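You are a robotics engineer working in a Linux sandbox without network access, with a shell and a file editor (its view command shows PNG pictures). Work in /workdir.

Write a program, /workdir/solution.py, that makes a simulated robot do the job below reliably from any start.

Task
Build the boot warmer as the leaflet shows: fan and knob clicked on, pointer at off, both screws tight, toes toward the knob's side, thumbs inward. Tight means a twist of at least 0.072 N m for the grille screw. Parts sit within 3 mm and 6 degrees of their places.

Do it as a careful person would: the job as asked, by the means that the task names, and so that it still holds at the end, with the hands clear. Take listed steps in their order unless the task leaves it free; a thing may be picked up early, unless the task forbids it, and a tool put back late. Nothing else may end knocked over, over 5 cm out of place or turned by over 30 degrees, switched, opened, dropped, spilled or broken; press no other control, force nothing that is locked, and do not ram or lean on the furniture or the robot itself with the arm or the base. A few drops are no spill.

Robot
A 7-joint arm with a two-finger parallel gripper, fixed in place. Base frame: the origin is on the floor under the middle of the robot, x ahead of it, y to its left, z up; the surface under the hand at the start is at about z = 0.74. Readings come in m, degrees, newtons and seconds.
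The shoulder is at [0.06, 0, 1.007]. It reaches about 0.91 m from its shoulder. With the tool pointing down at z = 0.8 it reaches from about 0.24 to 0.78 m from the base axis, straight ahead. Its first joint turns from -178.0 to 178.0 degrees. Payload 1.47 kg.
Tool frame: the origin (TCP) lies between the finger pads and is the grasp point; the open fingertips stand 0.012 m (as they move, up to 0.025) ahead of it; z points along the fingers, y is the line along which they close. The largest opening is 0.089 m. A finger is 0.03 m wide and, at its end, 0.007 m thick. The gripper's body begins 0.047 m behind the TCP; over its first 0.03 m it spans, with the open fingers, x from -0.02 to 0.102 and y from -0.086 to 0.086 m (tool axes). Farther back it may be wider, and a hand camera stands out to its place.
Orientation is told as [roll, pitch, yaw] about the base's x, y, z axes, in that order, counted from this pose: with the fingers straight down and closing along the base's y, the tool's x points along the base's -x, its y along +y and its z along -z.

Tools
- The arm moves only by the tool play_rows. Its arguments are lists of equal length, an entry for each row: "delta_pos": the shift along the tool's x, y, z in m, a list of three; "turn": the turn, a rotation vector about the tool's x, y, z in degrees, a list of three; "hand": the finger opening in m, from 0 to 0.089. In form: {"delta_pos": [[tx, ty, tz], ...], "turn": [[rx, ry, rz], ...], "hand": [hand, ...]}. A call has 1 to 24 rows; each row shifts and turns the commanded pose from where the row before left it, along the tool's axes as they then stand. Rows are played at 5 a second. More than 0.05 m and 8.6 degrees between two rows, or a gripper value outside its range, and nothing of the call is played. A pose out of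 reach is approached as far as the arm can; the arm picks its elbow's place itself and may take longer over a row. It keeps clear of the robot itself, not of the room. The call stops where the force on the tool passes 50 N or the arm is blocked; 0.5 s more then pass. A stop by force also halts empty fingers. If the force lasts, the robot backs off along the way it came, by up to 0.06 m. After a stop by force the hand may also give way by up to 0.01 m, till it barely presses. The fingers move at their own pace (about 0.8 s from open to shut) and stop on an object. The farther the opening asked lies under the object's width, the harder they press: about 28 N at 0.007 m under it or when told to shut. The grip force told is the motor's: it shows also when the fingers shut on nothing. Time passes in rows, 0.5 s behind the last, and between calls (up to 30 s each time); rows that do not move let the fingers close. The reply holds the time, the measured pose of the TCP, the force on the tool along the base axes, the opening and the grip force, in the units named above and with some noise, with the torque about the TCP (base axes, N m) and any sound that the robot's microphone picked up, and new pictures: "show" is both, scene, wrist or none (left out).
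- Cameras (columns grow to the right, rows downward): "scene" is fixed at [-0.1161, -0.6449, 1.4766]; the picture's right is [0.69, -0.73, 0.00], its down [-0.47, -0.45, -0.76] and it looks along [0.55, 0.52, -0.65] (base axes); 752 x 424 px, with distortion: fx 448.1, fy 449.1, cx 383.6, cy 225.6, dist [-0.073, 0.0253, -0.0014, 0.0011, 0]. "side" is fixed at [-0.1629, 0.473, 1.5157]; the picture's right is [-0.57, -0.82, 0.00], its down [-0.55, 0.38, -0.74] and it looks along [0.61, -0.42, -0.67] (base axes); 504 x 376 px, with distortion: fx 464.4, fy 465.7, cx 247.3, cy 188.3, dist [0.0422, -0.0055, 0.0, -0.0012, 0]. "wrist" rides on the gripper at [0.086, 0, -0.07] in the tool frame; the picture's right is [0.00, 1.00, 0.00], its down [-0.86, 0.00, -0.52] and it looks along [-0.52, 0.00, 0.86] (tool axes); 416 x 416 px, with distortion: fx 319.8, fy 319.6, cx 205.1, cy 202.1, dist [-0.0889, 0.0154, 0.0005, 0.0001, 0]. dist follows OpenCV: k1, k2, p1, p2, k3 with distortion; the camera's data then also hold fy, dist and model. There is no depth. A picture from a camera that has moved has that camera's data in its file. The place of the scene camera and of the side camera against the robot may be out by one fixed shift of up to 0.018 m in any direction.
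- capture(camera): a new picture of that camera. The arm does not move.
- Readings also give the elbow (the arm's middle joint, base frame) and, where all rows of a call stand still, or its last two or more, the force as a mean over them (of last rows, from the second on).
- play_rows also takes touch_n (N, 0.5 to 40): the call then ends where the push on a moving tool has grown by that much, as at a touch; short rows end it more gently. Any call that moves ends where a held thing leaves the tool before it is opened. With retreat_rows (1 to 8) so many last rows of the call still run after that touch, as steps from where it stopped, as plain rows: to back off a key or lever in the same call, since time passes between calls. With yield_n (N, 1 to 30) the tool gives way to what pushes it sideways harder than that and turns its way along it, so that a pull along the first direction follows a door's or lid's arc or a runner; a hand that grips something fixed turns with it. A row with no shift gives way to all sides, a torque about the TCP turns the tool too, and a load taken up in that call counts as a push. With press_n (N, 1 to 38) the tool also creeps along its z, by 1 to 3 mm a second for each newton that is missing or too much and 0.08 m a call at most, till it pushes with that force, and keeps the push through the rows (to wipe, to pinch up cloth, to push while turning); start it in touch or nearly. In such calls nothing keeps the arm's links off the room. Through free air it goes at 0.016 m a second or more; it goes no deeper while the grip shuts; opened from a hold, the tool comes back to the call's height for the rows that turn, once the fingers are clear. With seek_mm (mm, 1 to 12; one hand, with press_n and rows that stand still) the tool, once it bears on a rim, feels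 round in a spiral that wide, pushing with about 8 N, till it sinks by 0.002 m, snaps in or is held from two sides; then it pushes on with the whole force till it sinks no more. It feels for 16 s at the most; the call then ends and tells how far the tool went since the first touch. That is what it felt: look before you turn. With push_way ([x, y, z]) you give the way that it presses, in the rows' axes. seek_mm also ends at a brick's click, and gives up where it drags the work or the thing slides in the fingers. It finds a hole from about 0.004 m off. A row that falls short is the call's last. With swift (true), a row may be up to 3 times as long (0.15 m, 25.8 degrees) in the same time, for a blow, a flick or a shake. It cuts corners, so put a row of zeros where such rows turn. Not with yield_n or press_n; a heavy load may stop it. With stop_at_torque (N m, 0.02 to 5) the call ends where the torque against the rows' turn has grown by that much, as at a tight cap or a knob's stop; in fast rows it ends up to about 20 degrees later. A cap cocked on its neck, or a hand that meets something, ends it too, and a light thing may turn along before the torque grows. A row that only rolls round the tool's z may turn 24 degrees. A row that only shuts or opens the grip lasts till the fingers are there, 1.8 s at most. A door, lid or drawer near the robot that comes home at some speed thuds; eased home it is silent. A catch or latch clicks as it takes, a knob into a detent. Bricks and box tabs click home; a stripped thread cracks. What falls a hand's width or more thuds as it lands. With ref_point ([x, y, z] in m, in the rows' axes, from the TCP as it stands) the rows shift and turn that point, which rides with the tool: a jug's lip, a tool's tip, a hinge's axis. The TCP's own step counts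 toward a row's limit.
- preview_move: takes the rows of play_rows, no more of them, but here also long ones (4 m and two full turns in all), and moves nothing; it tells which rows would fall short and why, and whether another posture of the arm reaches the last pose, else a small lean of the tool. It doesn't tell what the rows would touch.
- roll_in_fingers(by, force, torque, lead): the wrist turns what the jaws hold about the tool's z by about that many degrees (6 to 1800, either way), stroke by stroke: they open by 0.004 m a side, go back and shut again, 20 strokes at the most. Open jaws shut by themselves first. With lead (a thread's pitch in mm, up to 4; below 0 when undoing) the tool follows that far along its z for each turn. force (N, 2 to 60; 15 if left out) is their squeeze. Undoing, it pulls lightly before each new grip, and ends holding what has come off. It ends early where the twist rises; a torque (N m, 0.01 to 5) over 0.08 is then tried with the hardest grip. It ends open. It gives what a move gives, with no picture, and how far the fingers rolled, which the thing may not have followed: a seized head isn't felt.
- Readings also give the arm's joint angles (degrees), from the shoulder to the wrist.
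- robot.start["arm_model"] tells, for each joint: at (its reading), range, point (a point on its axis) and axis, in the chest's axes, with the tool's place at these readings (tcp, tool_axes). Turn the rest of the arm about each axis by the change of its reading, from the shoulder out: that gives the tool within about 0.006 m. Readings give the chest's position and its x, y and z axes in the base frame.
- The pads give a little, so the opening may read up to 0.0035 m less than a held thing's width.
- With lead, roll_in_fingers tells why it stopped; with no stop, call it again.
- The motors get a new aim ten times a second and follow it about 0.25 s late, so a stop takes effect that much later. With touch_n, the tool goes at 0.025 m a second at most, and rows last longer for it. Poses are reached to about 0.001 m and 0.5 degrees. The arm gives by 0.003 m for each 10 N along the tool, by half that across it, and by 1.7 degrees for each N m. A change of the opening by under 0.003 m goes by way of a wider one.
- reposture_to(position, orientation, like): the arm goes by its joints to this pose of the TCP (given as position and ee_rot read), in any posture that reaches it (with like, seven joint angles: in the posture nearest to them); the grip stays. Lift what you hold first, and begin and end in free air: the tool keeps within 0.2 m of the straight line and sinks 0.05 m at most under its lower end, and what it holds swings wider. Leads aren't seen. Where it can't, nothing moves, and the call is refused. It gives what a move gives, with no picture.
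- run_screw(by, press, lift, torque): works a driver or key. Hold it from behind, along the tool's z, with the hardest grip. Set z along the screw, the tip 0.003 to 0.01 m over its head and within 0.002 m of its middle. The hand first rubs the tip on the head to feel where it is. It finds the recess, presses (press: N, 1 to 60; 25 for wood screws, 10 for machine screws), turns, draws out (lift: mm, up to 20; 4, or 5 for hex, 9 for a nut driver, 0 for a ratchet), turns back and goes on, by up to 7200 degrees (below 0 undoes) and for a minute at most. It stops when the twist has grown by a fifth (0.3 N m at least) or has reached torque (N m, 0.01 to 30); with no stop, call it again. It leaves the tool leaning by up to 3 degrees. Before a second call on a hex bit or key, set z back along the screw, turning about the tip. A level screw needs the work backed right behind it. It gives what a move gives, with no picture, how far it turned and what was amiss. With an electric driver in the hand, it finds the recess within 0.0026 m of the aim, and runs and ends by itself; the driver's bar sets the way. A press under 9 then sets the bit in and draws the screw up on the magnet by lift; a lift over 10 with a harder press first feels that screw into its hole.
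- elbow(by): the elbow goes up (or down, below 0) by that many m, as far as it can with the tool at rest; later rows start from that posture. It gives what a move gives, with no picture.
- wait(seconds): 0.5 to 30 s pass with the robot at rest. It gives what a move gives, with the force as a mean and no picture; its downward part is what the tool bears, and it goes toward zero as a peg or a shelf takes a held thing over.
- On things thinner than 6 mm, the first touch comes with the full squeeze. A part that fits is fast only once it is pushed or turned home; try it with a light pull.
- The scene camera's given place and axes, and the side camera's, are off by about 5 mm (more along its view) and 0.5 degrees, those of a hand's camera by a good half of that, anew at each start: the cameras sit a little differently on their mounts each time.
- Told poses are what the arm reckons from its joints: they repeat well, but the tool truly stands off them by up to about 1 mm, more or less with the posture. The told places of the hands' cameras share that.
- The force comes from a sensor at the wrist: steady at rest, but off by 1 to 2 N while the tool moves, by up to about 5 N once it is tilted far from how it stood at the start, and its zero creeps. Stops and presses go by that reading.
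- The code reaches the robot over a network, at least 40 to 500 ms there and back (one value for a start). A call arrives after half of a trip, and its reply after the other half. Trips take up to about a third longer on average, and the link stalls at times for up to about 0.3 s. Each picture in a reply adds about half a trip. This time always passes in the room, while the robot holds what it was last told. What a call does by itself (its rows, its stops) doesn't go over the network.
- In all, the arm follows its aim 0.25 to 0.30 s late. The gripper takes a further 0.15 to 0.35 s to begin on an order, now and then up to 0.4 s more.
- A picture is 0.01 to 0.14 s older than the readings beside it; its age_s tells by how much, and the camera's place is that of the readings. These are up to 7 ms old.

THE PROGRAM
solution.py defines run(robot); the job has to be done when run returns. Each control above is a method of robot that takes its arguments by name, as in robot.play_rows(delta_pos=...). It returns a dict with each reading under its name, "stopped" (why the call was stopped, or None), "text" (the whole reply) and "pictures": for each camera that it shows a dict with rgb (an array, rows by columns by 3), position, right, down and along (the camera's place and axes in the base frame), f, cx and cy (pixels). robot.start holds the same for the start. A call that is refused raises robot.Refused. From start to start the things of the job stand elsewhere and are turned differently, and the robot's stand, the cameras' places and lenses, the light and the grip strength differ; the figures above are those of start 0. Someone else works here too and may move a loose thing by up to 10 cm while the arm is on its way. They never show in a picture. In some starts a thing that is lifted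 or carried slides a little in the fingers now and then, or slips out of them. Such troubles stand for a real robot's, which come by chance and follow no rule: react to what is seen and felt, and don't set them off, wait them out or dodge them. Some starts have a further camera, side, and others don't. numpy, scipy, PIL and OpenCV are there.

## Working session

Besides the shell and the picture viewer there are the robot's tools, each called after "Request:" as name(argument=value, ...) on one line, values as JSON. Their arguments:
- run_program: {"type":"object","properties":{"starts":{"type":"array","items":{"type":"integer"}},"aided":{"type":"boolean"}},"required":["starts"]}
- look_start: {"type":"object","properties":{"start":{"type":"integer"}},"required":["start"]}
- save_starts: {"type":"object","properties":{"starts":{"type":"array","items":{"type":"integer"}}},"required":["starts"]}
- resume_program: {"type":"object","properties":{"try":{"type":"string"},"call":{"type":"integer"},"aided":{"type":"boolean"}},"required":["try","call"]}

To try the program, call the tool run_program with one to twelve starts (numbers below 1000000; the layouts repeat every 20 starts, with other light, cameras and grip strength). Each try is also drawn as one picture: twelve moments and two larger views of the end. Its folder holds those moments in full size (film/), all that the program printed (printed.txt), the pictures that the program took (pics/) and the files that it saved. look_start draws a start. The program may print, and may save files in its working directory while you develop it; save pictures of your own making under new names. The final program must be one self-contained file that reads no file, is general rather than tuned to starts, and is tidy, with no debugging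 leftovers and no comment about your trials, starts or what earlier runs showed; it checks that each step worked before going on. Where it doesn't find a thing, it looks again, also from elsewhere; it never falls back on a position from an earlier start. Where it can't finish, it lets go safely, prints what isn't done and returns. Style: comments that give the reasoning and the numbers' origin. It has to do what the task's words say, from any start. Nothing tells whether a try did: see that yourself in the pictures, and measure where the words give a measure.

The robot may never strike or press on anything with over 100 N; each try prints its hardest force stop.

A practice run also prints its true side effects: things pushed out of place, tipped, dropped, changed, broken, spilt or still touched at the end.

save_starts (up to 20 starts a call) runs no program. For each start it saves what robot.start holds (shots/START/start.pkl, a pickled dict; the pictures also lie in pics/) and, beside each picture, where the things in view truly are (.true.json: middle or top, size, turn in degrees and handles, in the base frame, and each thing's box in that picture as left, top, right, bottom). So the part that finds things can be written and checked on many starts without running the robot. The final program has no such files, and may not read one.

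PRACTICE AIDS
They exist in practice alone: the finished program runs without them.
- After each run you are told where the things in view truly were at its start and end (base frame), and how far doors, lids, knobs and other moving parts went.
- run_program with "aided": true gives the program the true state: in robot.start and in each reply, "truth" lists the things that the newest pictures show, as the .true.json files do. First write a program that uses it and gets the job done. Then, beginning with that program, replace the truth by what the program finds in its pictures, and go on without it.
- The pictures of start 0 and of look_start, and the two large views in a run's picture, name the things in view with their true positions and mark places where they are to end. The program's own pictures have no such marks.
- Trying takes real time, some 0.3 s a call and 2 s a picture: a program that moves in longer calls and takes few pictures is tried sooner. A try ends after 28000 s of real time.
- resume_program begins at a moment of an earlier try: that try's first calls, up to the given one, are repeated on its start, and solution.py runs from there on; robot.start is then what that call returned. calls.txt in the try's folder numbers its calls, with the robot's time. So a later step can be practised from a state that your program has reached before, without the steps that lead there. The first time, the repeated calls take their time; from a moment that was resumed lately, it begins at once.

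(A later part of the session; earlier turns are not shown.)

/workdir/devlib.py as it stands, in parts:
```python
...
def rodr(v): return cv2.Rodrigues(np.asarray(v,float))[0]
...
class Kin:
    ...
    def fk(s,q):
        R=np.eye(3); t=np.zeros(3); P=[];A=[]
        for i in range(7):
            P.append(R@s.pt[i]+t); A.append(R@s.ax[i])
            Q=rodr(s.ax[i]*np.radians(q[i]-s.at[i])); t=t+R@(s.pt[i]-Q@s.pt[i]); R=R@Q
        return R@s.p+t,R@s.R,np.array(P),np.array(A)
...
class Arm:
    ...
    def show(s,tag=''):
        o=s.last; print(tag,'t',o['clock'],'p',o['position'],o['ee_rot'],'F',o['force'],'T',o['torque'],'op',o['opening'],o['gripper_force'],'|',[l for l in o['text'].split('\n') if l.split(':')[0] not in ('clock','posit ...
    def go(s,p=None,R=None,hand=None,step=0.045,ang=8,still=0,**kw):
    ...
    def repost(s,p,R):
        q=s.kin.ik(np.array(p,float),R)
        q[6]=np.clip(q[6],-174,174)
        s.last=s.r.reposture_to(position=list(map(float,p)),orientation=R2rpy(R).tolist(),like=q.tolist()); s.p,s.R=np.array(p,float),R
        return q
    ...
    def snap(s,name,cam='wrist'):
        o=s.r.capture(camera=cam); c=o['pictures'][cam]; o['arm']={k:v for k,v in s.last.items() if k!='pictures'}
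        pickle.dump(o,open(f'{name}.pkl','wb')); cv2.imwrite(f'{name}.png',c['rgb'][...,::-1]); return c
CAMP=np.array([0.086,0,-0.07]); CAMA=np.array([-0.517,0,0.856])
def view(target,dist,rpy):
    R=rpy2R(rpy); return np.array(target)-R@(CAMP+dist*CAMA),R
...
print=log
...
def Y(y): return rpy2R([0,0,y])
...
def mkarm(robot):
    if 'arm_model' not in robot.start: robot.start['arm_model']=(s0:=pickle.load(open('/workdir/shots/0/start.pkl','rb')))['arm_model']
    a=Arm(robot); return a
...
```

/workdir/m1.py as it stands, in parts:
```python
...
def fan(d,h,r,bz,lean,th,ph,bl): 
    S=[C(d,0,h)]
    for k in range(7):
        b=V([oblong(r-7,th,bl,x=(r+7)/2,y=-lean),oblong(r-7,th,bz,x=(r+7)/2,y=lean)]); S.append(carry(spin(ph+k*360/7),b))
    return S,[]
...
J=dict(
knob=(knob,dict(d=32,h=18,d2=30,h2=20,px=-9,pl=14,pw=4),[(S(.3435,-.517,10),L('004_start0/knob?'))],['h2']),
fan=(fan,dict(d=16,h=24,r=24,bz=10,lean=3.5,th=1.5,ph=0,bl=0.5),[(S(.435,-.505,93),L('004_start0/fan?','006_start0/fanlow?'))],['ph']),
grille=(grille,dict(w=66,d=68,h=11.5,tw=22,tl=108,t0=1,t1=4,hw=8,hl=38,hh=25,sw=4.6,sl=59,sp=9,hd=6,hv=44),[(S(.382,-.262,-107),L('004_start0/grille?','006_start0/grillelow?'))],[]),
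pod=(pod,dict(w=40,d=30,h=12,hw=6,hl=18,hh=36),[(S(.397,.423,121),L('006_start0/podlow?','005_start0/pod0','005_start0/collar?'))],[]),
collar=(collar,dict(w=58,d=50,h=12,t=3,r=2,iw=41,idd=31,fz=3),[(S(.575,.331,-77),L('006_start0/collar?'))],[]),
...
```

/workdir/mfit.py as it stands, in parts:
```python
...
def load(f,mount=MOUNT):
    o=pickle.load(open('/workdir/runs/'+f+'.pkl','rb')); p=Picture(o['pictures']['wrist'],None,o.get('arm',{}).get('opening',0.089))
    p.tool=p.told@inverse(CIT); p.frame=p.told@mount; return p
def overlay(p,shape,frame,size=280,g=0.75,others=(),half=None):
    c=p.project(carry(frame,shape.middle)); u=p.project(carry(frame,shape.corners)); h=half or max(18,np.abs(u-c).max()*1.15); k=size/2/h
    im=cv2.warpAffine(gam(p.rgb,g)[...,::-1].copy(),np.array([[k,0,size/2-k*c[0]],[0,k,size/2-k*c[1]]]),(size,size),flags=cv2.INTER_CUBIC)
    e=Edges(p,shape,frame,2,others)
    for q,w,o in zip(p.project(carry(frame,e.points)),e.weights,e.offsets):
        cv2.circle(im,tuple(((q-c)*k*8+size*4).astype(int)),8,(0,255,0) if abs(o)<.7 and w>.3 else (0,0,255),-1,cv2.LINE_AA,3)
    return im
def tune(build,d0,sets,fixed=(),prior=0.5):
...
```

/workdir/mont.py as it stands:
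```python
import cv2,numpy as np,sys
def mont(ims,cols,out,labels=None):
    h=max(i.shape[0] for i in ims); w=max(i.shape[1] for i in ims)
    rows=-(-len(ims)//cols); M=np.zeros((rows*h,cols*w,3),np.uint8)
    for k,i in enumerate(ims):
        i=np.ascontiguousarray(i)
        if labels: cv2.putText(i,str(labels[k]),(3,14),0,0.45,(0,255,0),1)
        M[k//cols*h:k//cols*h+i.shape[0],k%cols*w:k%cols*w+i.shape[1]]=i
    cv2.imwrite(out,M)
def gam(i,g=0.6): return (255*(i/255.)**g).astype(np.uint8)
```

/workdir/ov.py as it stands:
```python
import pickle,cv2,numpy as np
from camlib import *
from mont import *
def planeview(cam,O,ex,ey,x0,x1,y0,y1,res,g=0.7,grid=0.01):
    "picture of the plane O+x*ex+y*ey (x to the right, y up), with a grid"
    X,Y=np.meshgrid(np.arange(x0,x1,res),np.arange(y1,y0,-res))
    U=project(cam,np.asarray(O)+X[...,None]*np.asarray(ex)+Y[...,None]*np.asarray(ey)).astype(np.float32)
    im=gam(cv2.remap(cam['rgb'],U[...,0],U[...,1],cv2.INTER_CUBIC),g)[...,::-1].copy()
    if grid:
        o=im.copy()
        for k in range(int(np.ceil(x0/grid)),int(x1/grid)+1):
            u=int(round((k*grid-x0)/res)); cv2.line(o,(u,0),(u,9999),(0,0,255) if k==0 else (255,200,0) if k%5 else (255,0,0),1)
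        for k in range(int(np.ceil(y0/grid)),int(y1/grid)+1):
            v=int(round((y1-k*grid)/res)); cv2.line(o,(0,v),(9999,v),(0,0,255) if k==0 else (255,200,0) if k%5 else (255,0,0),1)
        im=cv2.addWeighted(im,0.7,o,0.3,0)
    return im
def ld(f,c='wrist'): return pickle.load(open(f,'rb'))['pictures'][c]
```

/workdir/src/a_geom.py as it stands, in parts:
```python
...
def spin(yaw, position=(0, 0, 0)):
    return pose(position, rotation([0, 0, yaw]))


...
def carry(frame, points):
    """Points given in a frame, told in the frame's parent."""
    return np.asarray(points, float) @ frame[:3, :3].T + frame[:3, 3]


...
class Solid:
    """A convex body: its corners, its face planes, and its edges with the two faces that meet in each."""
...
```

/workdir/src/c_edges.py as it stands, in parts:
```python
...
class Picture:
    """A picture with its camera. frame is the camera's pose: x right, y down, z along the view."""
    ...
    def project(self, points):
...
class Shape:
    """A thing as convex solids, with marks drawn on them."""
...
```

View /workdir/v/a.png

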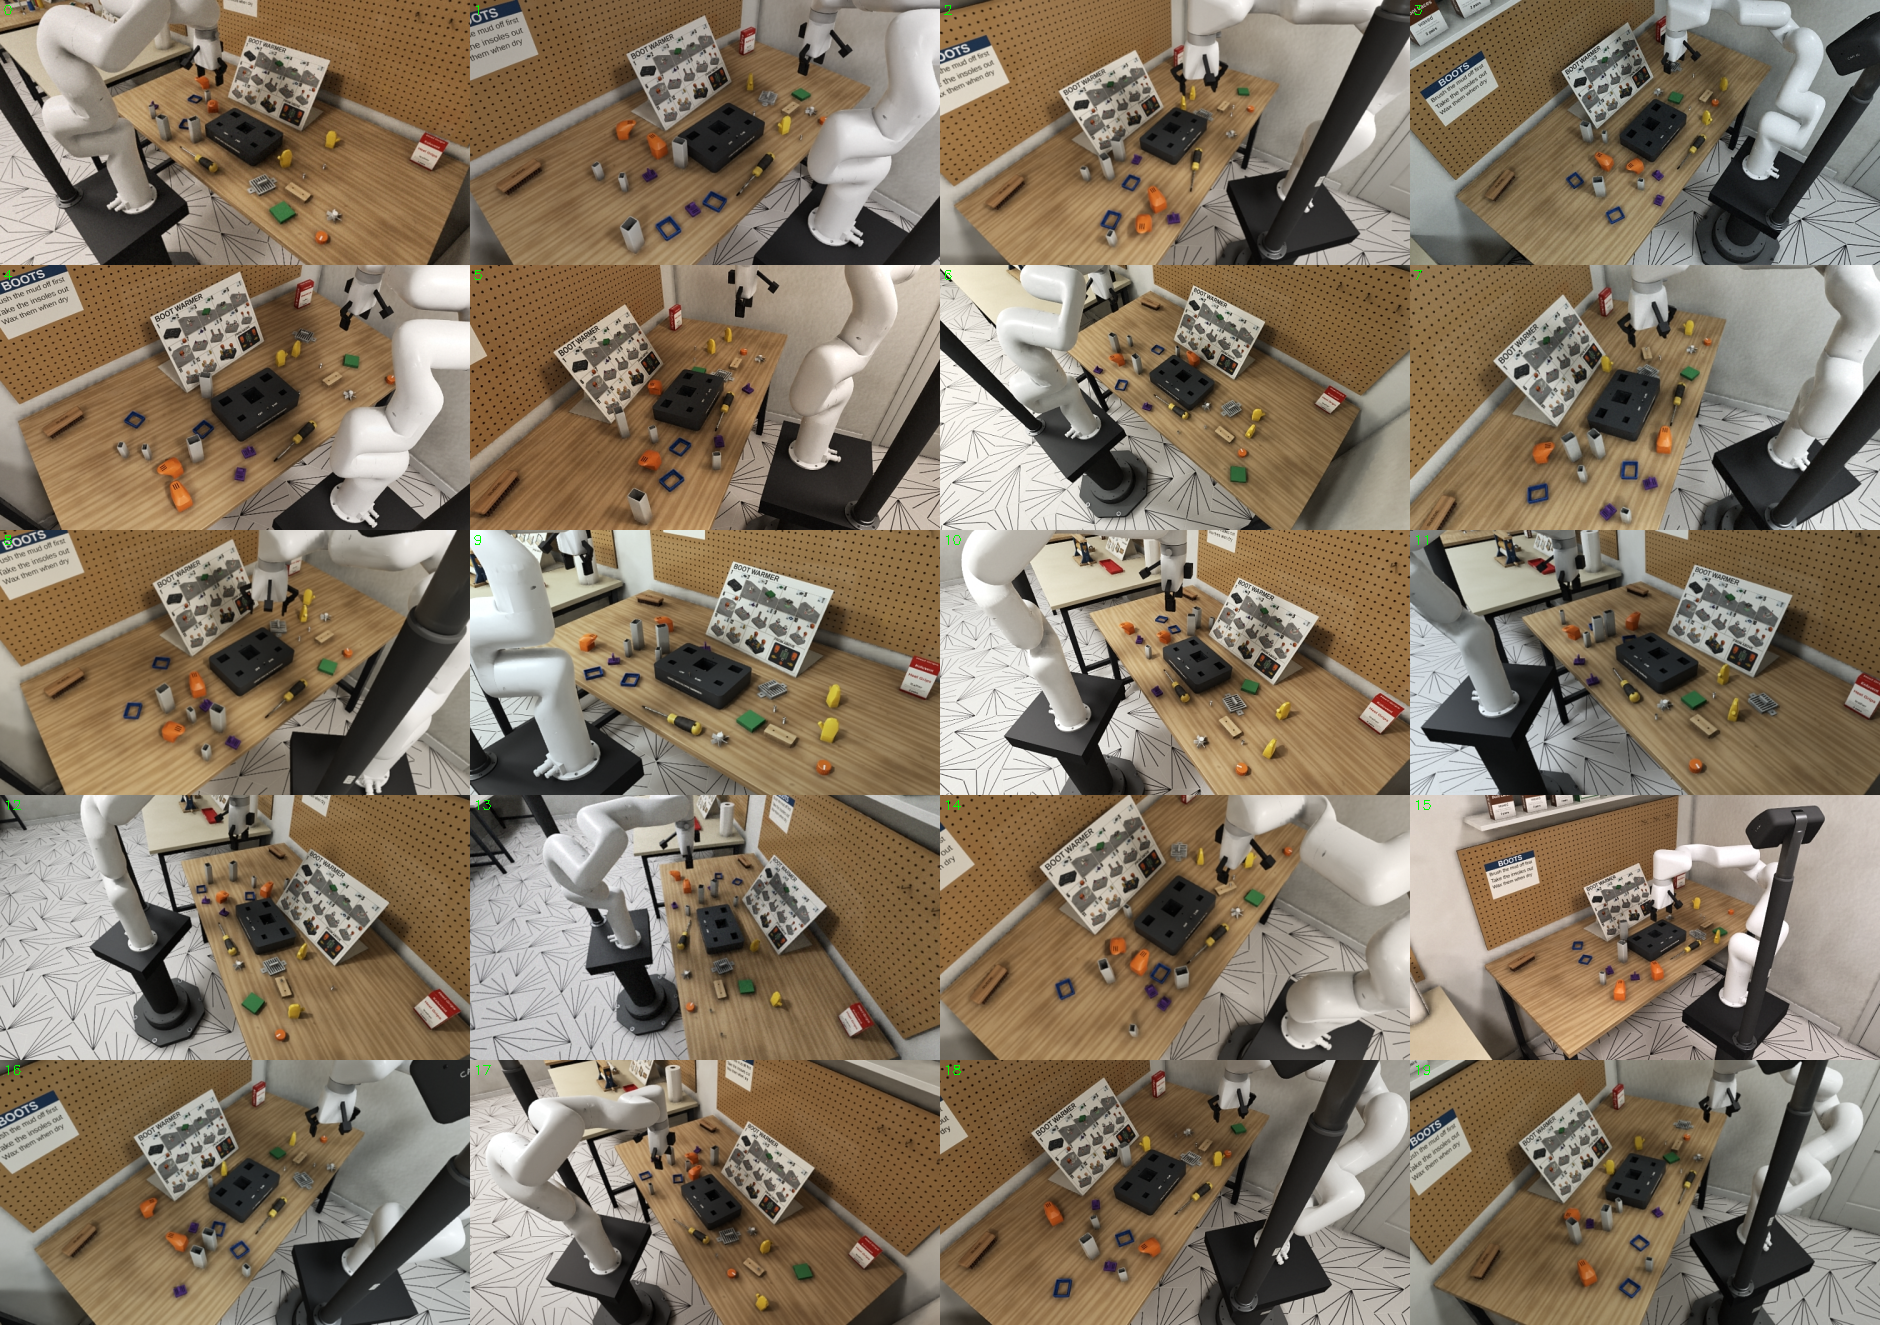

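```bash
cd /workdir; cat bcal.py | head -60; python - <<'E'
import pickle,numpy as np
from devlib import *
st=pickle.load(open('shots/0/start.pkl','rb')); k=Kin(st)
print(st.keys())
import builtins
for q in ([0,0,0,105,0,75,0],):
    p,R,P,A=k.fk(np.array(q,float)); builtins.print(p.round(3),R.round(2),np.c_[P,A].round(3),sep='\n')
builtins.print(st.keys(), st['pictures']['wrist'].keys()); builtins.print(st['text'][:1500])
E
rm -f log.txt
```

```text
import sys,glob,pickle
exec(open('src/a_geom.py').read())
from scipy.optimize import least_squares
from scipy.ndimage import gaussian_filter1d
from camlib import project
from ov import ld,planeview,mont,gam
def corr(c,h):
    M=np.array([c['right'],c['down'],c['along']]); M=Rotation.from_matrix(M).as_matrix(); N=rotation(h[3:])@M
    return dict(c,position=c['position']+M.T@h[:3]*MM,right=N[0],down=N[1],along=N[2])
def loops(d):
    L=[]
    for s in(-1,1):
        L+=[oblong(d['bw'],d['bd'],0,0,s*d['bu'],d['bv']),oblong(d['gw'],d['gd'],0,0,s*d['gu'],d['gv']),circle(d['hd'],0,0,d['fv']+s*d['hv'],12)]
    L+=[oblong(d['fw'],d['fw'],0,0,0,d['fv']),oblong(d['W'],d['D'],0,d['r'],steps=5)]
    P=[];T=[];K=[]
    for k,l in enumerate(L):
        for a,b in zip(l,np.roll(l,-1,0)):
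            n=1 if len(l)==12 or (len(l)>12 and np.linalg.norm(a-b)<0.05) else (8 if k<6 else 16 if k==6 else 30)
            for t in (np.linspace(.12,.88,n) if n>1 else [.5]): P.append(a+(b-a)*t);T.append(unit(b-a));K.append(k)
    return np.array(P),np.array(T),np.array(K)
if __name__=='__main__':
  d0=dict(bw=40.5,bd=30.5,bu=92.5,bv=51,gw=25.5,gd=19,gu=92.5,gv=-41,hd=5,fv=15,hv=44,fw=59,W=270,D=180,r=16)
  keys=list(d0)
  for files in [sorted(glob.glob('runs/004_start0/base?.pkl')+glob.glob('runs/004_start0/drv?.pkl')),sorted(glob.glob('runs/006_start0/*ock?.pkl')+glob.glob('runs/006_start0/shaft?.pkl'))]:
    C=[ld(f) for f in files]
    x=np.r_[np.zeros(6),512,-51.5,790,-90,list(d0.values())]
    def model(x):
        P,T,K=loops(dict(zip(keys,x[10:]))); F=spin(x[9],x[6:9]*MM); return carry(F,P),T@F[:3,:3].T,K
    for reach in (10,6,3,2,2):
        P,T,K=model(x); obs=[]
        for c in C:
            cc=corr(c,x[:6]); U=project(cc,P); t=unit(project(cc,P+T*1e-4)-U+1e-12); n=np.stack([-t[:,1],t[:,0]],1)
            s=np.arange(-reach-2,reach+2.01,.25); G=(U[:,None]+s[:,None]*n[:,None]).astype(np.float32)
            g=c['rgb'].astype(np.float32).mean(2); pr=sum(cv2.remap(g,G[...,0]+np.float32(k*t[:,:1]),G[...,1]+np.float32(k*t[:,1:]),cv2.INTER_LINEAR) for k in(-.7,0,.7))/3
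            gr=gaussian_filter1d(pr,3,1,order=1)[:,8:-8]*4; s=s[8:-8]; i=gr.argmax(1).clip(1,len(s)-2); r=np.arange(len(i))
            a,b,e=gr[r,i-1],gr[r,i],gr[r,i+1]; off=s[i]+.25*np.clip(.5*(a-e)/(a-2*b+e-1e-9),-1,1)
            ok=(b>2.5)&(U.min(1)>12)&(U.max(1)<404)&~((U[:,1]>245)&(np.abs(U[:,0]-205)>100))&(np.abs(off)<reach-.3)
            if reach<5: ok&=(K!=7)|(b>10)
            obs.append((ok,(U+off[:,None]*n)[ok],n[ok]))
        def res(x):
            P,T,K=model(x)
            return np.concatenate([((project(corr(c,x[:6]),P[ok])-u)*n).sum(1) for c,(ok,u,n) in zip(C,obs)]+[x[:3]/30,x[3:6]/1,(x[10:]-list(d0.values()))*(.05 if reach<5 else 10)])
        o=least_squares(res,x,loss='cauchy',f_scale=max(.3,reach/6)); x=o.x
    print(len(o.fun),np.median(np.abs(o.fun)).round(3),x[:10].round(2).tolist(),{k:round(float(v),2) for k,v in zip(keys,x[10:])})
    print(' sd',(0.3*np.sqrt(np.diag(np.linalg.inv(o.jac.T@o.jac))))[:10].round(2))
[0.539 0.    1.039]
[[ 1. -0. -0.]
 [-0. -1.  0.]
 [-0. -0. -1.]]
[[ 0.06   0.     1.007  0.     0.     1.   ]
 [ 0.06   0.     1.007  0.     1.     0.   ]
 [ 0.06   0.     1.3   -0.     0.     1.   ]
 [ 0.113  0.     1.3    0.     1.    -0.   ]
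 [ 0.463 -0.     1.286  0.966 -0.    -0.259]
 [ 0.463 -0.     1.286  0.     1.     0.   ]
 [ 0.539  0.     1.189 -0.     0.    -1.   ]]
dict_keys(['stopped', 'text', 'clock', 'position', 'ee_rot', 'force', 'torque', 'opening', 'gripper_force', 'joint angles', 'elbow', 'chest position', 'chest axes', 'pictures', 'arm_model']) dict_keys(['position', 'right', 'down', 'along', 'f', 'cx', 'cy', 'fy', 'dist', 'model', 'age_s', 'rgb'])
clock: 0.0
position: [0.459, 0.0577, 1.0024]
ee_rot: [0.1, 0.0, -0.1]
force: [0.0, 0.0, 0.0]
torque: [0.0, 0.0, 0.0]
opening: 0.0888
gripper_force: 0.0
joint angles: [55.0, -19.2, -41.6, 125.3, -13.4, 69.8, -160.1]
elbow: [0.0551, -0.0691, 1.2969]
chest position: [0.0001, 0.0001, 1.0069]
chest axes: [[1.0, -0.0002, 0.0], [0.0002, 1.0, 0.0], [0.0, 0.0, 1.0]]
```

```bash
cd /workdir; cat > solution.py <<'E'
import sys; sys.path.insert(0,'/workdir')
from devlib import *
def run(robot):
    a=mkarm(robot); a.hand=0.089
    P=np.array([t['centre'] for t in robot.start['truth']]); az0=45 if np.median(np.degrees(np.arctan2(P[:,1],P[:,0]-.06)))>22 and np.degrees(np.arctan2(P[:,1],P[:,0]-.06)).min()>-20 else 0
    def ring(r,z,phi,az):
        R=Y(az+180)@rodr([0,np.radians(31+phi),0]); c=np.array([.06+r*np.cos(np.radians(az)),r*np.sin(np.radians(az)),z])
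        return c-R@CAMP,R
    views=[(0.44,1.13,0,az0+d) for d in (50,25,0,-25,-50)]+[(0.56,1.15,20,az0+d) for d in (-50,-30,-10,10,30,50)]
    a.go(a.p+[0,0,max(0,1.05-a.p[2])])
    for i,v in enumerate(views):
        a.repost(*ring(*v)); a.snap(f's{i:02d}'); a.show(str(v))
    # dark patch in the survey -> base, then four upright views of it
    best=None
    for i in (2,7,8):
        c=pickle.load(open(f's{i:02d}.pkl','rb'))['pictures']['wrist']; g=c['rgb'].astype(float).mean(2)
        from camlib import project
        X,Yy=np.meshgrid(np.arange(0.2,0.8,.005),np.arange(-.3,.7,.005)); U=project(c,np.stack([X.ravel(),Yy.ravel(),0*X.ravel()+.795],1))
        ok=(U>0).all(1)&(U<415).all(1)&~((U[:,1]>240)&(np.abs(U[:,0]-205)>70)); Ui=U.clip(0,415).astype(int); px=c['rgb'][Ui[:,1],Ui[:,0]].astype(float)
        d=(ok&(px.max(1)<115)&(px[:,0]-px[:,2]<12)).reshape(X.shape).astype(np.float32)
        best=d if best is None else np.maximum(best,d)
    s=cv2.GaussianBlur(best*((np.hypot(X-.06,Yy)>.36)),(0,0),14); k=np.unravel_index(s.argmax(),s.shape); B=np.array([X[k],Yy[k],.795]); print('base',B)
    for i,(yaw,d) in enumerate([(180,.33),(90,.30),(30,.3),(-90,.30)]):
        p,R=view(B,d,[0,0,az0+yaw]); a.repost(p,R); a.snap(f'b{i}'); a.show('b')
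E
```

```text
(no output)
```

Request:
run_program(starts=[4,7,11,15], aided=true)

```text
start 4: the program ran to its end; ended at 38 s after 31 calls; force stops 0; side effects: none; picture: runs/029_start4/film.png
truly, at the start (base frame, m): filter pad middle [0.456, -0.461, 0.748], turned 126.0 degrees; fan grille middle [0.688, -0.421, 0.752], turned -66.0 degrees; scent pod middle [0.377, 0.137, 0.758], turned -104.0 degrees; boot tube middle [0.664, 0.105, 0.795], turned 44.0 degrees; drip collar middle [0.543, 0.203, 0.746], turned -78.0 degrees; boot nozzle middle [0.377, 0.394, 0.77], turned 84.0 degrees; glove tube middle [0.615, 0.46, 0.772], turned -46.0 degrees; glove nozzle middle [0.63, -0.317, 0.775], turned -75.0 degrees; scent pod middle [0.332, 0.206, 0.758], turned 132.0 degrees; boot tube middle [0.465, 0.28, 0.795], turned 79.0 degrees; drip collar middle [0.724, 0.373, 0.746], turned -156.0 degrees; boot nozzle middle [0.467, 0.376, 0.77], turned -177.0 degrees; glove tube middle [0.562, 0.403, 0.772], turned -39.0 degrees; glove nozzle middle [0.626, -0.228, 0.775], turned -100.0 degrees; fan wheel middle [0.34, -0.316, 0.752], turned 142.0 degrees; grille screw middle [0.461, -0.169, 0.75], turned -82.0 degrees
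truly, at the end (base frame, m): filter pad middle [0.456, -0.461, 0.748], turned 126.0 degrees; fan grille middle [0.688, -0.421, 0.752], turned -66.0 degrees; scent pod middle [0.377, 0.137, 0.758], turned -104.0 degrees; boot tube middle [0.664, 0.105, 0.795], turned 44.0 degrees; drip collar middle [0.543, 0.203, 0.746], turned -78.0 degrees; boot nozzle middle [0.377, 0.394, 0.77], turned 84.0 degrees; glove tube middle [0.615, 0.46, 0.772], turned -46.0 degrees; glove nozzle middle [0.63, -0.317, 0.775], turned -75.0 degrees; scent pod middle [0.332, 0.206, 0.758], turned 132.0 degrees; boot tube middle [0.465, 0.28, 0.795], turned 79.0 degrees; drip collar middle [0.724, 0.373, 0.746], turned -156.0 degrees; boot nozzle middle [0.467, 0.376, 0.77], turned -177.0 degrees; glove tube middle [0.562, 0.403, 0.772], turned -39.0 degrees; glove nozzle middle [0.626, -0.228, 0.775], turned -100.0 degrees; fan wheel middle [0.34, -0.316, 0.752], turned 142.0 degrees; grille screw middle [0.512, -0.338, 0.75], turned 100.0 degrees

start 7: the program ran to its end; ended at 31 s after 31 calls; force stops 0; side effects: none; picture: runs/029_start7/film.png
truly, at the start (base frame, m): filter pad middle [0.523, 0.096, 0.748], turned -156.0 degrees; fan grille middle [0.605, 0.247, 0.752], turned 116.0 degrees; scent pod middle [0.153, 0.453, 0.758], turned 81.0 degrees; boot tube middle [0.347, 0.63, 0.795], turned 106.0 degrees; drip collar middle [0.222, 0.49, 0.746], turned -27.0 degrees; boot nozzle middle [0.264, 0.348, 0.77], turned 59.0 degrees; glove tube middle [0.084, 0.559, 0.772], turned 43.0 degrees; glove nozzle middle [0.781, -0.044, 0.775], turned 43.0 degrees; scent pod middle [0.125, 0.598, 0.758], turned -68.0 degrees; boot tube middle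 [0.324, 0.557, 0.795], turned 20.0 degrees; drip collar middle [0.268, 0.769, 0.746], turned -101.0 degrees; boot nozzle middle [0.387, 0.713, 0.77], turned -18.0 degrees; glove tube middle [0.257, 0.628, 0.772], turned -26.0 degrees; glove nozzle middle [0.698, 0.387, 0.775], turned -139.0 degrees; fan wheel middle [0.657, 0.006, 0.752], turned -164.0 degrees; grille screw middle [0.663, 0.163, 0.75], turned -134.0 degrees
truly, at the end (base frame, m): filter pad middle [0.523, 0.096, 0.748], turned -156.0 degrees; fan grille middle [0.605, 0.247, 0.752], turned 116.0 degrees; scent pod middle [0.153, 0.453, 0.758], turned 81.0 degrees; boot tube middle [0.347, 0.63, 0.795], turned 106.0 degrees; drip collar middle [0.222, 0.49, 0.746], turned -27.0 degrees; boot nozzle middle [0.264, 0.348, 0.77], turned 59.0 degrees; glove tube middle [0.084, 0.559, 0.772], turned 43.0 degrees; glove nozzle middle [0.781, -0.044, 0.775], turned 43.0 degrees; scent pod middle [0.125, 0.598, 0.758], turned -68.0 degrees; boot tube middle [0.324, 0.557, 0.795], turned 20.0 degrees; drip collar middle [0.268, 0.769, 0.746], turned -101.0 degrees; boot nozzle middle [0.387, 0.713, 0.77], turned -18.0 degrees; glove tube middle [0.257, 0.628, 0.772], turned -26.0 degrees; glove nozzle middle [0.698, 0.387, 0.775], turned -139.0 degrees; fan wheel middle [0.657, 0.006, 0.752], turned -164.0 degrees; grille screw middle [0.663, 0.163, 0.75], turned -134.0 degrees

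start 11: the program ran to its end; ended at 36 s after 31 calls; force stops 0; side effects: none; picture: runs/029_start11/film.png
truly, at the start (base frame, m): filter pad middle [0.682, 0.083, 0.748], turned 43.0 degrees; fan grille middle [0.9, 0.094, 0.752], turned -147.0 degrees; scent pod middle [0.335, 0.141, 0.758], turned 32.0 degrees; boot tube middle [0.324, 0.466, 0.795], turned -136.0 degrees; drip collar middle [0.414, 0.428, 0.746], turned -160.0 degrees; boot nozzle middle [0.414, 0.547, 0.77], turned 148.0 degrees; glove tube middle [0.086, 0.543, 0.772], turned 110.0 degrees; glove nozzle middle [0.799, 0.021, 0.775], turned -104.0 degrees; scent pod middle [0.253, 0.25, 0.758], turned -171.0 degrees; boot tube middle [0.29, 0.413, 0.795], turned 31.0 degrees; drip collar middle [0.245, 0.524, 0.746], turned -151.0 degrees; boot nozzle middle [0.167, 0.417, 0.77], turned -28.0 degrees; glove tube middle [0.254, 0.365, 0.772], turned 56.0 degrees; glove nozzle middle [0.777, 0.192, 0.775], turned -131.0 degrees; fan wheel middle [0.593, 0.052, 0.752], turned 131.0 degrees; grille screw middle [0.747, 0.111, 0.75], turned -119.0 degrees
truly, at the end (base frame, m): filter pad middle [0.682, 0.083, 0.748], turned 43.0 degrees; fan grille middle [0.9, 0.094, 0.752], turned -147.0 degrees; scent pod middle [0.335, 0.141, 0.758], turned 32.0 degrees; boot tube middle [0.324, 0.466, 0.795], turned -136.0 degrees; drip collar middle [0.414, 0.428, 0.746], turned -160.0 degrees; boot nozzle middle [0.414, 0.547, 0.77], turned 148.0 degrees; glove tube middle [0.086, 0.543, 0.772], turned 110.0 degrees; glove nozzle middle [0.799, 0.021, 0.775], turned -104.0 degrees; scent pod middle [0.253, 0.25, 0.758], turned -171.0 degrees; boot tube middle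 [0.29, 0.413, 0.795], turned 31.0 degrees; drip collar middle [0.245, 0.524, 0.746], turned -151.0 degrees; boot nozzle middle [0.167, 0.417, 0.77], turned -28.0 degrees; glove tube middle [0.254, 0.365, 0.772], turned 56.0 degrees; glove nozzle middle [0.777, 0.192, 0.775], turned -131.0 degrees; fan wheel middle [0.593, 0.052, 0.752], turned 131.0 degrees; grille screw middle [0.747, 0.111, 0.75], turned -119.0 degrees

start 15: the program ran to its end; ended at 36 s after 31 calls; force stops 0; side effects: none; picture: runs/029_start15/film.png
truly, at the start (base frame, m): filter pad middle [0.391, -0.363, 0.748], turned 169.0 degrees; fan grille middle [0.463, -0.261, 0.752], turned -95.0 degrees; scent pod middle [0.564, 0.268, 0.758], turned -22.0 degrees; boot tube middle [0.581, 0.17, 0.795], turned -174.0 degrees; drip collar middle [0.835, 0.255, 0.746], turned 136.0 degrees; boot nozzle middle [0.414, 0.333, 0.77], turned 42.0 degrees; glove tube middle [0.521, 0.34, 0.772], turned -160.0 degrees; glove nozzle middle [0.659, -0.489, 0.775], turned 22.0 degrees; scent pod middle [0.447, 0.215, 0.758], turned -126.0 degrees; boot tube middle [0.717, 0.04, 0.795], turned -119.0 degrees; drip collar middle [0.713, 0.296, 0.746], turned 119.0 degrees; boot nozzle middle [0.395, 0.132, 0.77], turned 70.0 degrees; glove tube middle [0.642, 0.116, 0.772], turned -90.0 degrees; glove nozzle middle [0.353, -0.281, 0.775], turned 111.0 degrees; fan wheel middle [0.684, -0.284, 0.752], turned -146.0 degrees; timer knob middle [0.468, -0.584, 0.75], turned -133.0 degrees
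truly, at the end (base frame, m): filter pad middle [0.391, -0.363, 0.748], turned 169.0 degrees; fan grille middle [0.463, -0.261, 0.752], turned -95.0 degrees; scent pod middle [0.564, 0.268, 0.758], turned -22.0 degrees; boot tube middle [0.581, 0.17, 0.795], turned -174.0 degrees; drip collar middle [0.835, 0.255, 0.746], turned 136.0 degrees; boot nozzle middle [0.414, 0.333, 0.77], turned 42.0 degrees; glove tube middle [0.521, 0.34, 0.772], turned -160.0 degrees; glove nozzle middle [0.659, -0.489, 0.775], turned 22.0 degrees; scent pod middle [0.447, 0.215, 0.758], turned -126.0 degrees; boot tube middle [0.717, 0.04, 0.795], turned -119.0 degrees; drip collar middle [0.713, 0.296, 0.746], turned 119.0 degrees; boot nozzle middle [0.395, 0.132, 0.77], turned 70.0 degrees; glove tube middle [0.642, 0.116, 0.772], turned -90.0 degrees; glove nozzle middle [0.353, -0.281, 0.775], turned 111.0 degrees; fan wheel middle [0.684, -0.284, 0.752], turned -146.0 degrees; grille screw middle [0.539, -0.415, 0.75], turned 63.0 degrees
```

```bash
cd /workdir; grep base runs/029_*/log.txt; python - <<'E'
from mont import *
import glob
f=sorted(glob.glob('runs/029_start15/s??.png'))+sorted(glob.glob('runs/029_start15/b?.png'))
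mont([cv2.imread(k) for k in f],5,'v/a.png',[k[-7:-4] for k in f])
E
```

```text
runs/029_start11/log.txt:base [0.52  0.285 0.795]
runs/029_start15/log.txt:base [ 0.565 -0.05   0.795]
runs/029_start4/log.txt:base [5.20000000e-01 2.77555756e-16 7.95000000e-01]
runs/029_start7/log.txt:base [0.47  0.395 0.795]
```

View /workdir/v/a.png

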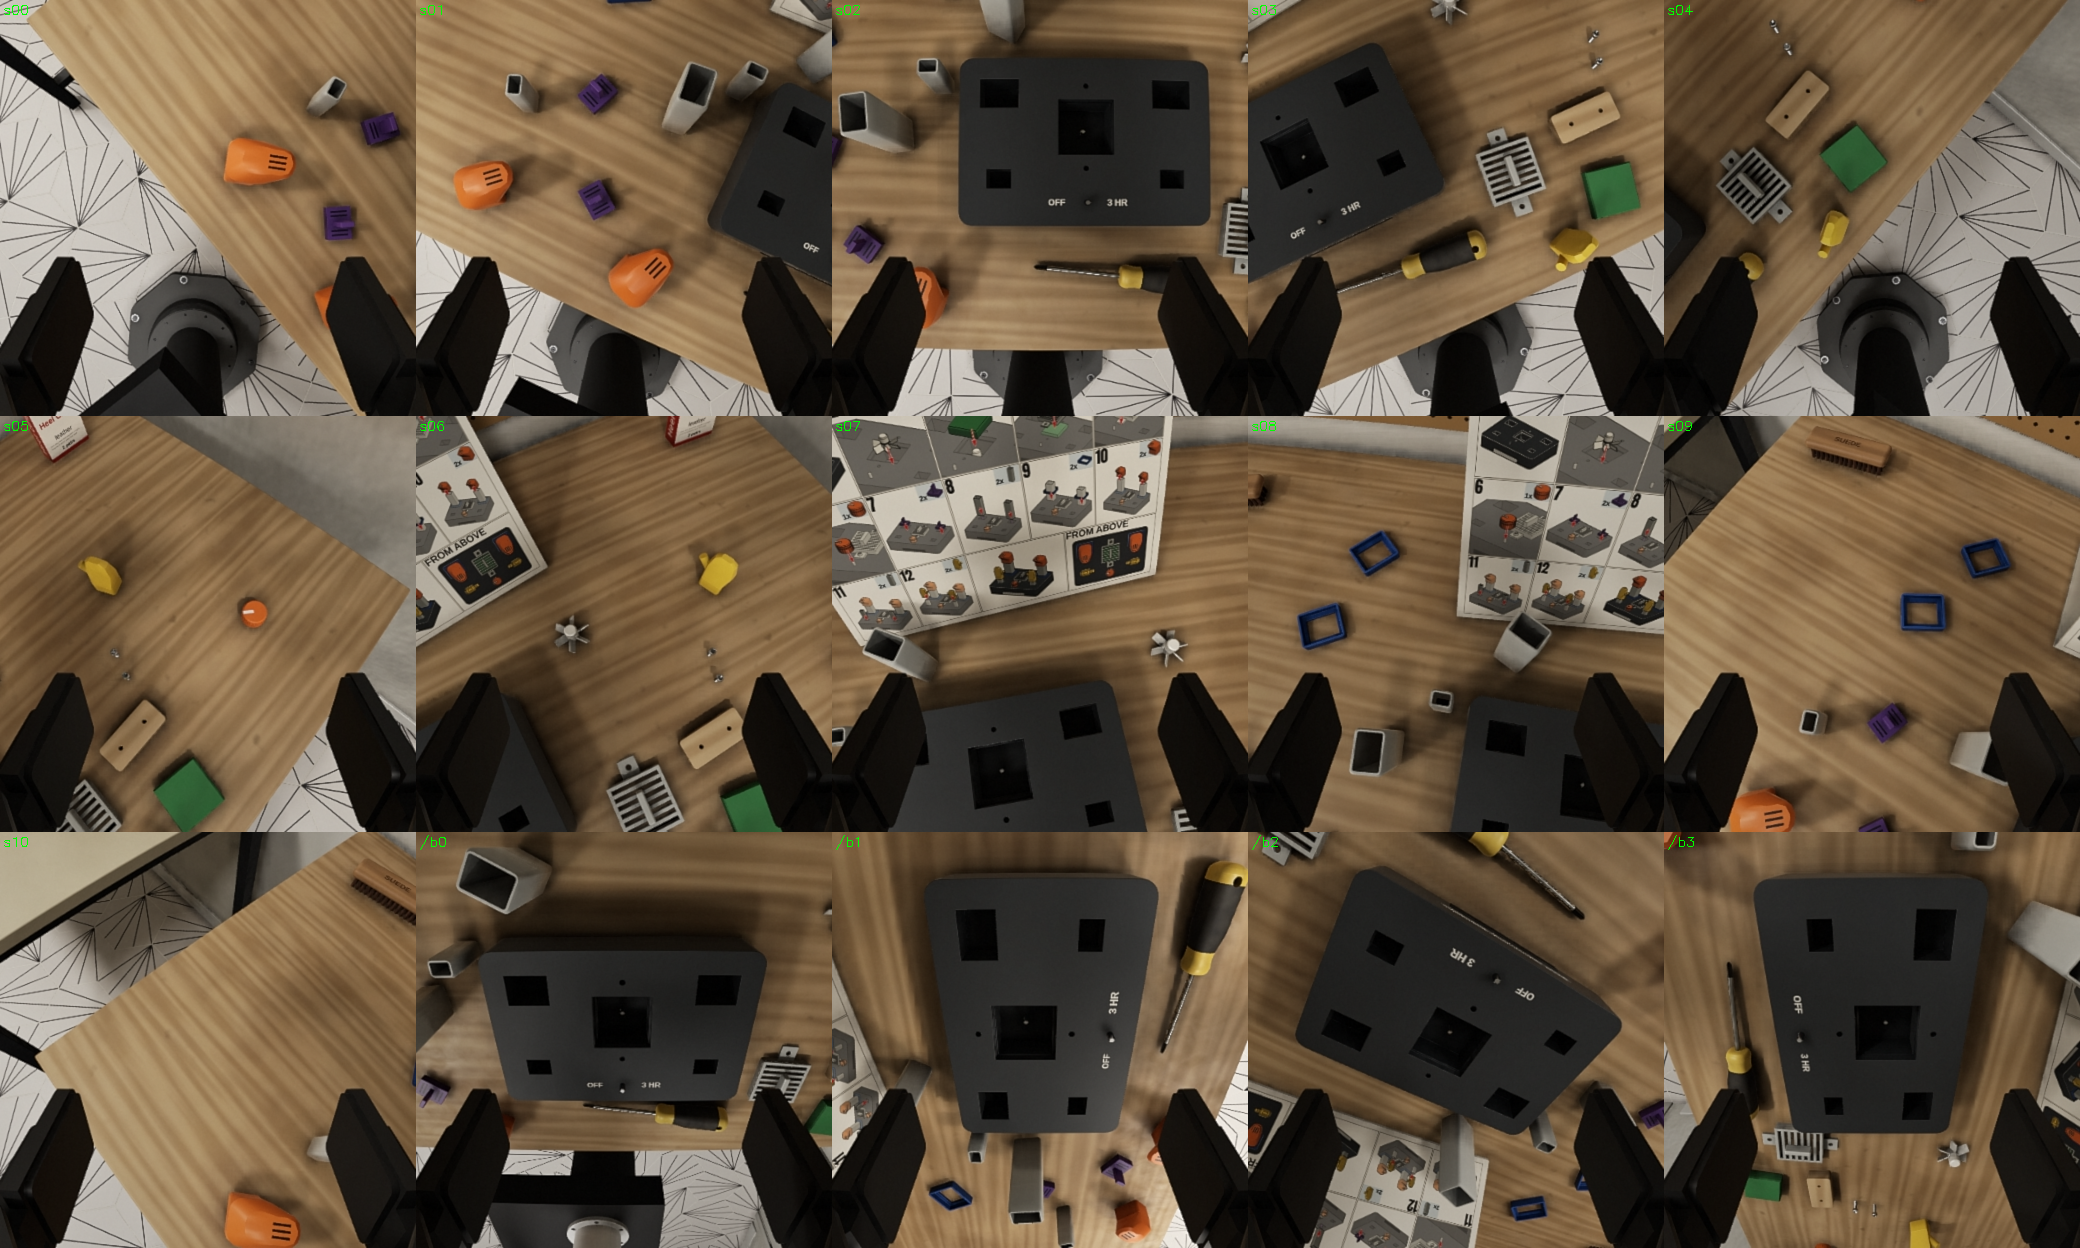

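```bash
cd /workdir; cat > cstat.py <<'E'
import sys,glob,pickle,json
for f in ['a_geom','b0_hand','c_edges']: exec(open(f'/workdir/src/{f}.py').read())
def chroma(rgb):
    L=np.log(cv2.GaussianBlur(rgb.astype(np.float32),(0,0),0.8)+6); return np.stack([L[...,0]-L[...,1],L[...,1]-L[...,2],L.mean(2)],-1)
def wood(c):
    m=(c[...,0]>.08)&(c[...,0]<.45)&(c[...,1]>.15)&(c[...,1]<.7)&(c[...,2]>3.9); return np.median(c[m],0),np.percentile(c[m],[2,98],axis=0)
S={}
sets=[[ (pickle.load(open(f,'rb'))) for f in sorted(glob.glob(f'runs/029_start{s}/[sb]*.pkl'))] for s in (4,7,11,15)]
for s in range(20):
    st=pickle.load(open(f'shots/{s}/start.pkl','rb')); f=glob.glob(f'shots/{s}/**/*wrist*.true.json',recursive=True)[0]; t=json.load(open(f)); st['truth']=t if isinstance(t,list) else t['things']; sets.append([st])
W=[]
for O in sets:
    for o in O:
        p=Picture(o['pictures']['wrist']); c=chroma(p.rgb); w,r=wood(c); W.append(np.r_[w,(r-w).T.ravel()])
        for t in o['truth']:
            P=np.array(t['centre'])+[0,0,0.004]; u=p.project(P).round().astype(int)
            if u.min()<8 or u.max()>408 or u[1]>250: continue
            if 'collar' in t['name']: u=p.project(carry(spin(t['yaw'],t['centre']),[0.0275,0,0.006])).round().astype(int).clip(0,415)
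            S.setdefault(t['name'],[]).append(c[u[1],u[0]]-w)
W=np.array(W); print('wood',np.percentile(W,[2,50,98],axis=0).round(2))
for k,v in S.items(): print(k,len(v),np.percentile(v,[8,25,50,75,92],axis=0).T.round(2).tolist())
E
python cstat.py
```

```text
wood [[ 0.15  0.29  4.43 -0.16  0.04 -0.23  0.06 -0.87  0.22]
 [ 0.2   0.35  4.69 -0.07  0.06 -0.11  0.08 -0.62  0.31]
 [ 0.3   0.4   5.   -0.05  0.09 -0.07  0.15 -0.4   0.49]]
boot tube 30 [[-0.21, -0.19, -0.18, -0.16, -0.12], [-0.3, -0.28, -0.27, -0.25, -0.21], [-2.15, -0.04, 0.16, 0.26, 0.46]]
drip collar 31 [[-0.65, -0.52, -0.35, -0.22, -0.06], [-0.91, -0.83, -0.68, -0.55, -0.2], [-1.37, -0.86, -0.6, -0.32, -0.11]]
grille screw 20 [[-0.18, -0.16, -0.14, -0.09, -0.08], [-0.28, -0.27, -0.23, -0.17, -0.14], [-0.55, -0.33, -0.2, -0.05, 0.12]]
scent pod 22 [[0.18, 0.21, 0.25, 0.3, 0.34], [-1.15, -1.1, -1.05, -1.01, -0.97], [-1.03, -0.78, -0.55, -0.42, -0.29]]
boot nozzle 23 [[0.28, 0.33, 0.42, 0.46, 0.5], [0.31, 0.38, 0.49, 0.55, 0.57], [-0.4, -0.22, -0.09, -0.03, 0.06]]
glove tube 27 [[-0.19, -0.19, -0.17, -0.15, -0.13], [-0.29, -0.27, -0.26, -0.23, -0.21], [-0.82, -0.1, 0.1, 0.24, 0.33]]
glove nozzle 19 [[-0.08, -0.05, -0.04, -0.02, 0.01], [0.73, 0.77, 0.8, 0.82, 0.84], [-0.03, 0.07, 0.14, 0.21, 0.28]]
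fan wheel 16 [[-0.22, -0.21, -0.19, -0.18, -0.18], [-0.32, -0.31, -0.3, -0.29, -0.28], [0.53, 0.54, 0.66, 0.68, 0.71]]
filter pad 14 [[-0.86, -0.86, -0.85, -0.83, -0.82], [0.17, 0.18, 0.19, 0.2, 0.21], [-0.59, -0.46, -0.35, -0.34, -0.25]]
fan grille 16 [[-0.22, -0.21, -0.2, -0.19, -0.18], [-0.32, -0.3, -0.29, -0.27, -0.25], [-0.1, 0.04, 0.23, 0.35, 0.44]]
```

```bash
cd /workdir; sed -i 's/lean=3.5,th=1.5,ph=0/lean=-3.5,th=1.5,ph=0/' m1.py; cat > m4.py <<'E'
import sys; sys.argv=sys.argv[:1]
src=open('m1.py').read().split('ims=[]')[0]; exec(src)
ims=[]
best=None
for yaw in range(0,52,8):
    s,m=fan(**J['fan'][1]); F,sc=fit(Shape([Solid(a) for a in s]),S(.4347,-.5055,yaw),J['fan'][2][0][1]); 
    if best is None or sc>best[0]: best=(sc,F)
J['fan'][2][0]=(best[1],J['fan'][2][0][1])
for k in ['fan','glove','pod','btube','screw','boot']:
    b,d,sets,fx=J[k]; sh,F=tune(b,d,sets,fx)
    ps=sets[0][1]; ims+=[overlay(ps[i],sh,F[0],240) for i in np.linspace(0,len(ps)-1,3).round().astype(int)]
mont(ims,6,'v/a.png')
E
python m4.py; ls runs/004_start0/*.pkl runs/006_start0/*.pkl | xargs -n1 basename | tr '\n' ' '
```

```text
fan {'d': 16.3, 'h': 22.2, 'r': 23.5, 'bz': 10.5, 'lean': -3.3, 'th': 0.0, 'ph': 0.0, 'bl': -1.9} med 0.08 [([434.8, -505.5], 4.6)]
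glove {'w': 28.9, 'd': 25.1, 'h': 19.2, 'w1': 38.1, 'd1': 18.1, 'z1': 43.8, 'r1': 4.6, 'w2': 29.1, 'd2': 10.3, 'z2': 64.4, 'r2': 2.1, 'w3': 17.2, 'd3': 8.2, 'z3': 70.0, 'r3': 3.4, 'ta': 14.6, 'tz': 28.9, 'tb': 29.4, 'tzz': 46.3, 'td': 11.0} med 0.32 [([516.3, -259.7], 149.8)]
pod {'w': 39.5, 'd': 29.6, 'h': 11.8, 'hw': 5.4, 'hl': 15.3, 'hh': 35.7} med 0.33 [([397.0, 422.3], 121.5)]
tube {'w': 38.5, 'd': 29.4, 'h': 110.2, 'r': 1.8, 't': 2.9} med 0.29 [([381.8, 85.1], -9.1)]
screw {'d': 7.9, 'a': 18.2, 'b': 19.5, 'd2': 6.0, 's': 4.7} med 0.29 [([593.9, -372.7], -48.1)]
boot {'w': 46.1, 'd': 36.0, 'h': 24.8, 'w1': 47.3, 'y1a': -31.9, 'y1b': 20.4, 'z1': 42.1, 'r1': 13.6, 'w2': 32.8, 'y2a': -52.2, 'y2b': 8.8, 'z2': 55.8, 'r2': 16.3, 'w3': 27.3, 'y3a': -48.2, 'y3b': -15.9, 'z3': 60.0, 'r3': 10.5, 'sy': -31.7, 'sl': 18.0, 'sx': 6.0} med 0.23 [([573.8, 194.3], -45.1)]
base0.pkl base1.pkl base2.pkl base3.pkl base4.pkl block0.pkl block1.pkl block2.pkl block3.pkl block4.pkl drv0.pkl drv1.pkl drv2.pkl drv3.pkl drv4.pkl fan0.pkl fan1.pkl fan2.pkl fan3.pkl fan4.pkl filt0.pkl filt1.pkl filt2.pkl filt3.pkl filt4.pkl glove0.pkl glove1.pkl glove2.pkl glove3.pkl glove4.pkl grille0.pkl grille1.pkl grille2.pkl grille3.pkl grille4.pkl knob0.pkl knob1.pkl knob2.pkl knob3.pkl knob4.pkl leaf0.pkl leaf1.pkl leaf10.pkl leaf11.pkl leaf12.pkl leaf13.pkl leaf14.pkl leaf2.pkl leaf3.pkl leaf4.pkl leaf5.pkl leaf6.pkl leaf7.pkl leaf8.pkl leaf9.pkl s10.pkl s11.pkl s12.pkl s13.pkl s14.pkl s20.pkl s21.pkl s22.pkl s23.pkl s24.pkl tip0.pkl tip1.pkl tip2.pkl tip3.pkl tip4.pkl boot0.pkl boot1.pkl boot2.pkl boot3.pkl bootlow0.pkl bootlow1.pkl bootlow2.pkl collar0.pkl collar1.pkl collar2.pkl collar3.pkl fanlow0.pkl fanlow3.pkl glovelow0.pkl glovelow1.pkl glovelow2.pkl glovelow3.pkl grillelow0.pkl grillelow1.pkl grillelow2.pkl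 grillelow3.pkl grip0.pkl grip1.pkl grip2.pkl grip3.pkl grip4.pkl gripw0.pkl gripw1.pkl gripw2.pkl gripw3.pkl gripw4.pkl gsock0.pkl gsock1.pkl gsock2.pkl gsock3.pkl gtube0.pkl gtube1.pkl gtube2.pkl gtube3.pkl pock0.pkl pock1.pkl pock2.pkl pock3.pkl podlow0.pkl podlow1.pkl podlow2.pkl podlow3.pkl shaft0.pkl shaft1.pkl sock0.pkl sock1.pkl sock2.pkl sock3.pkl 
```

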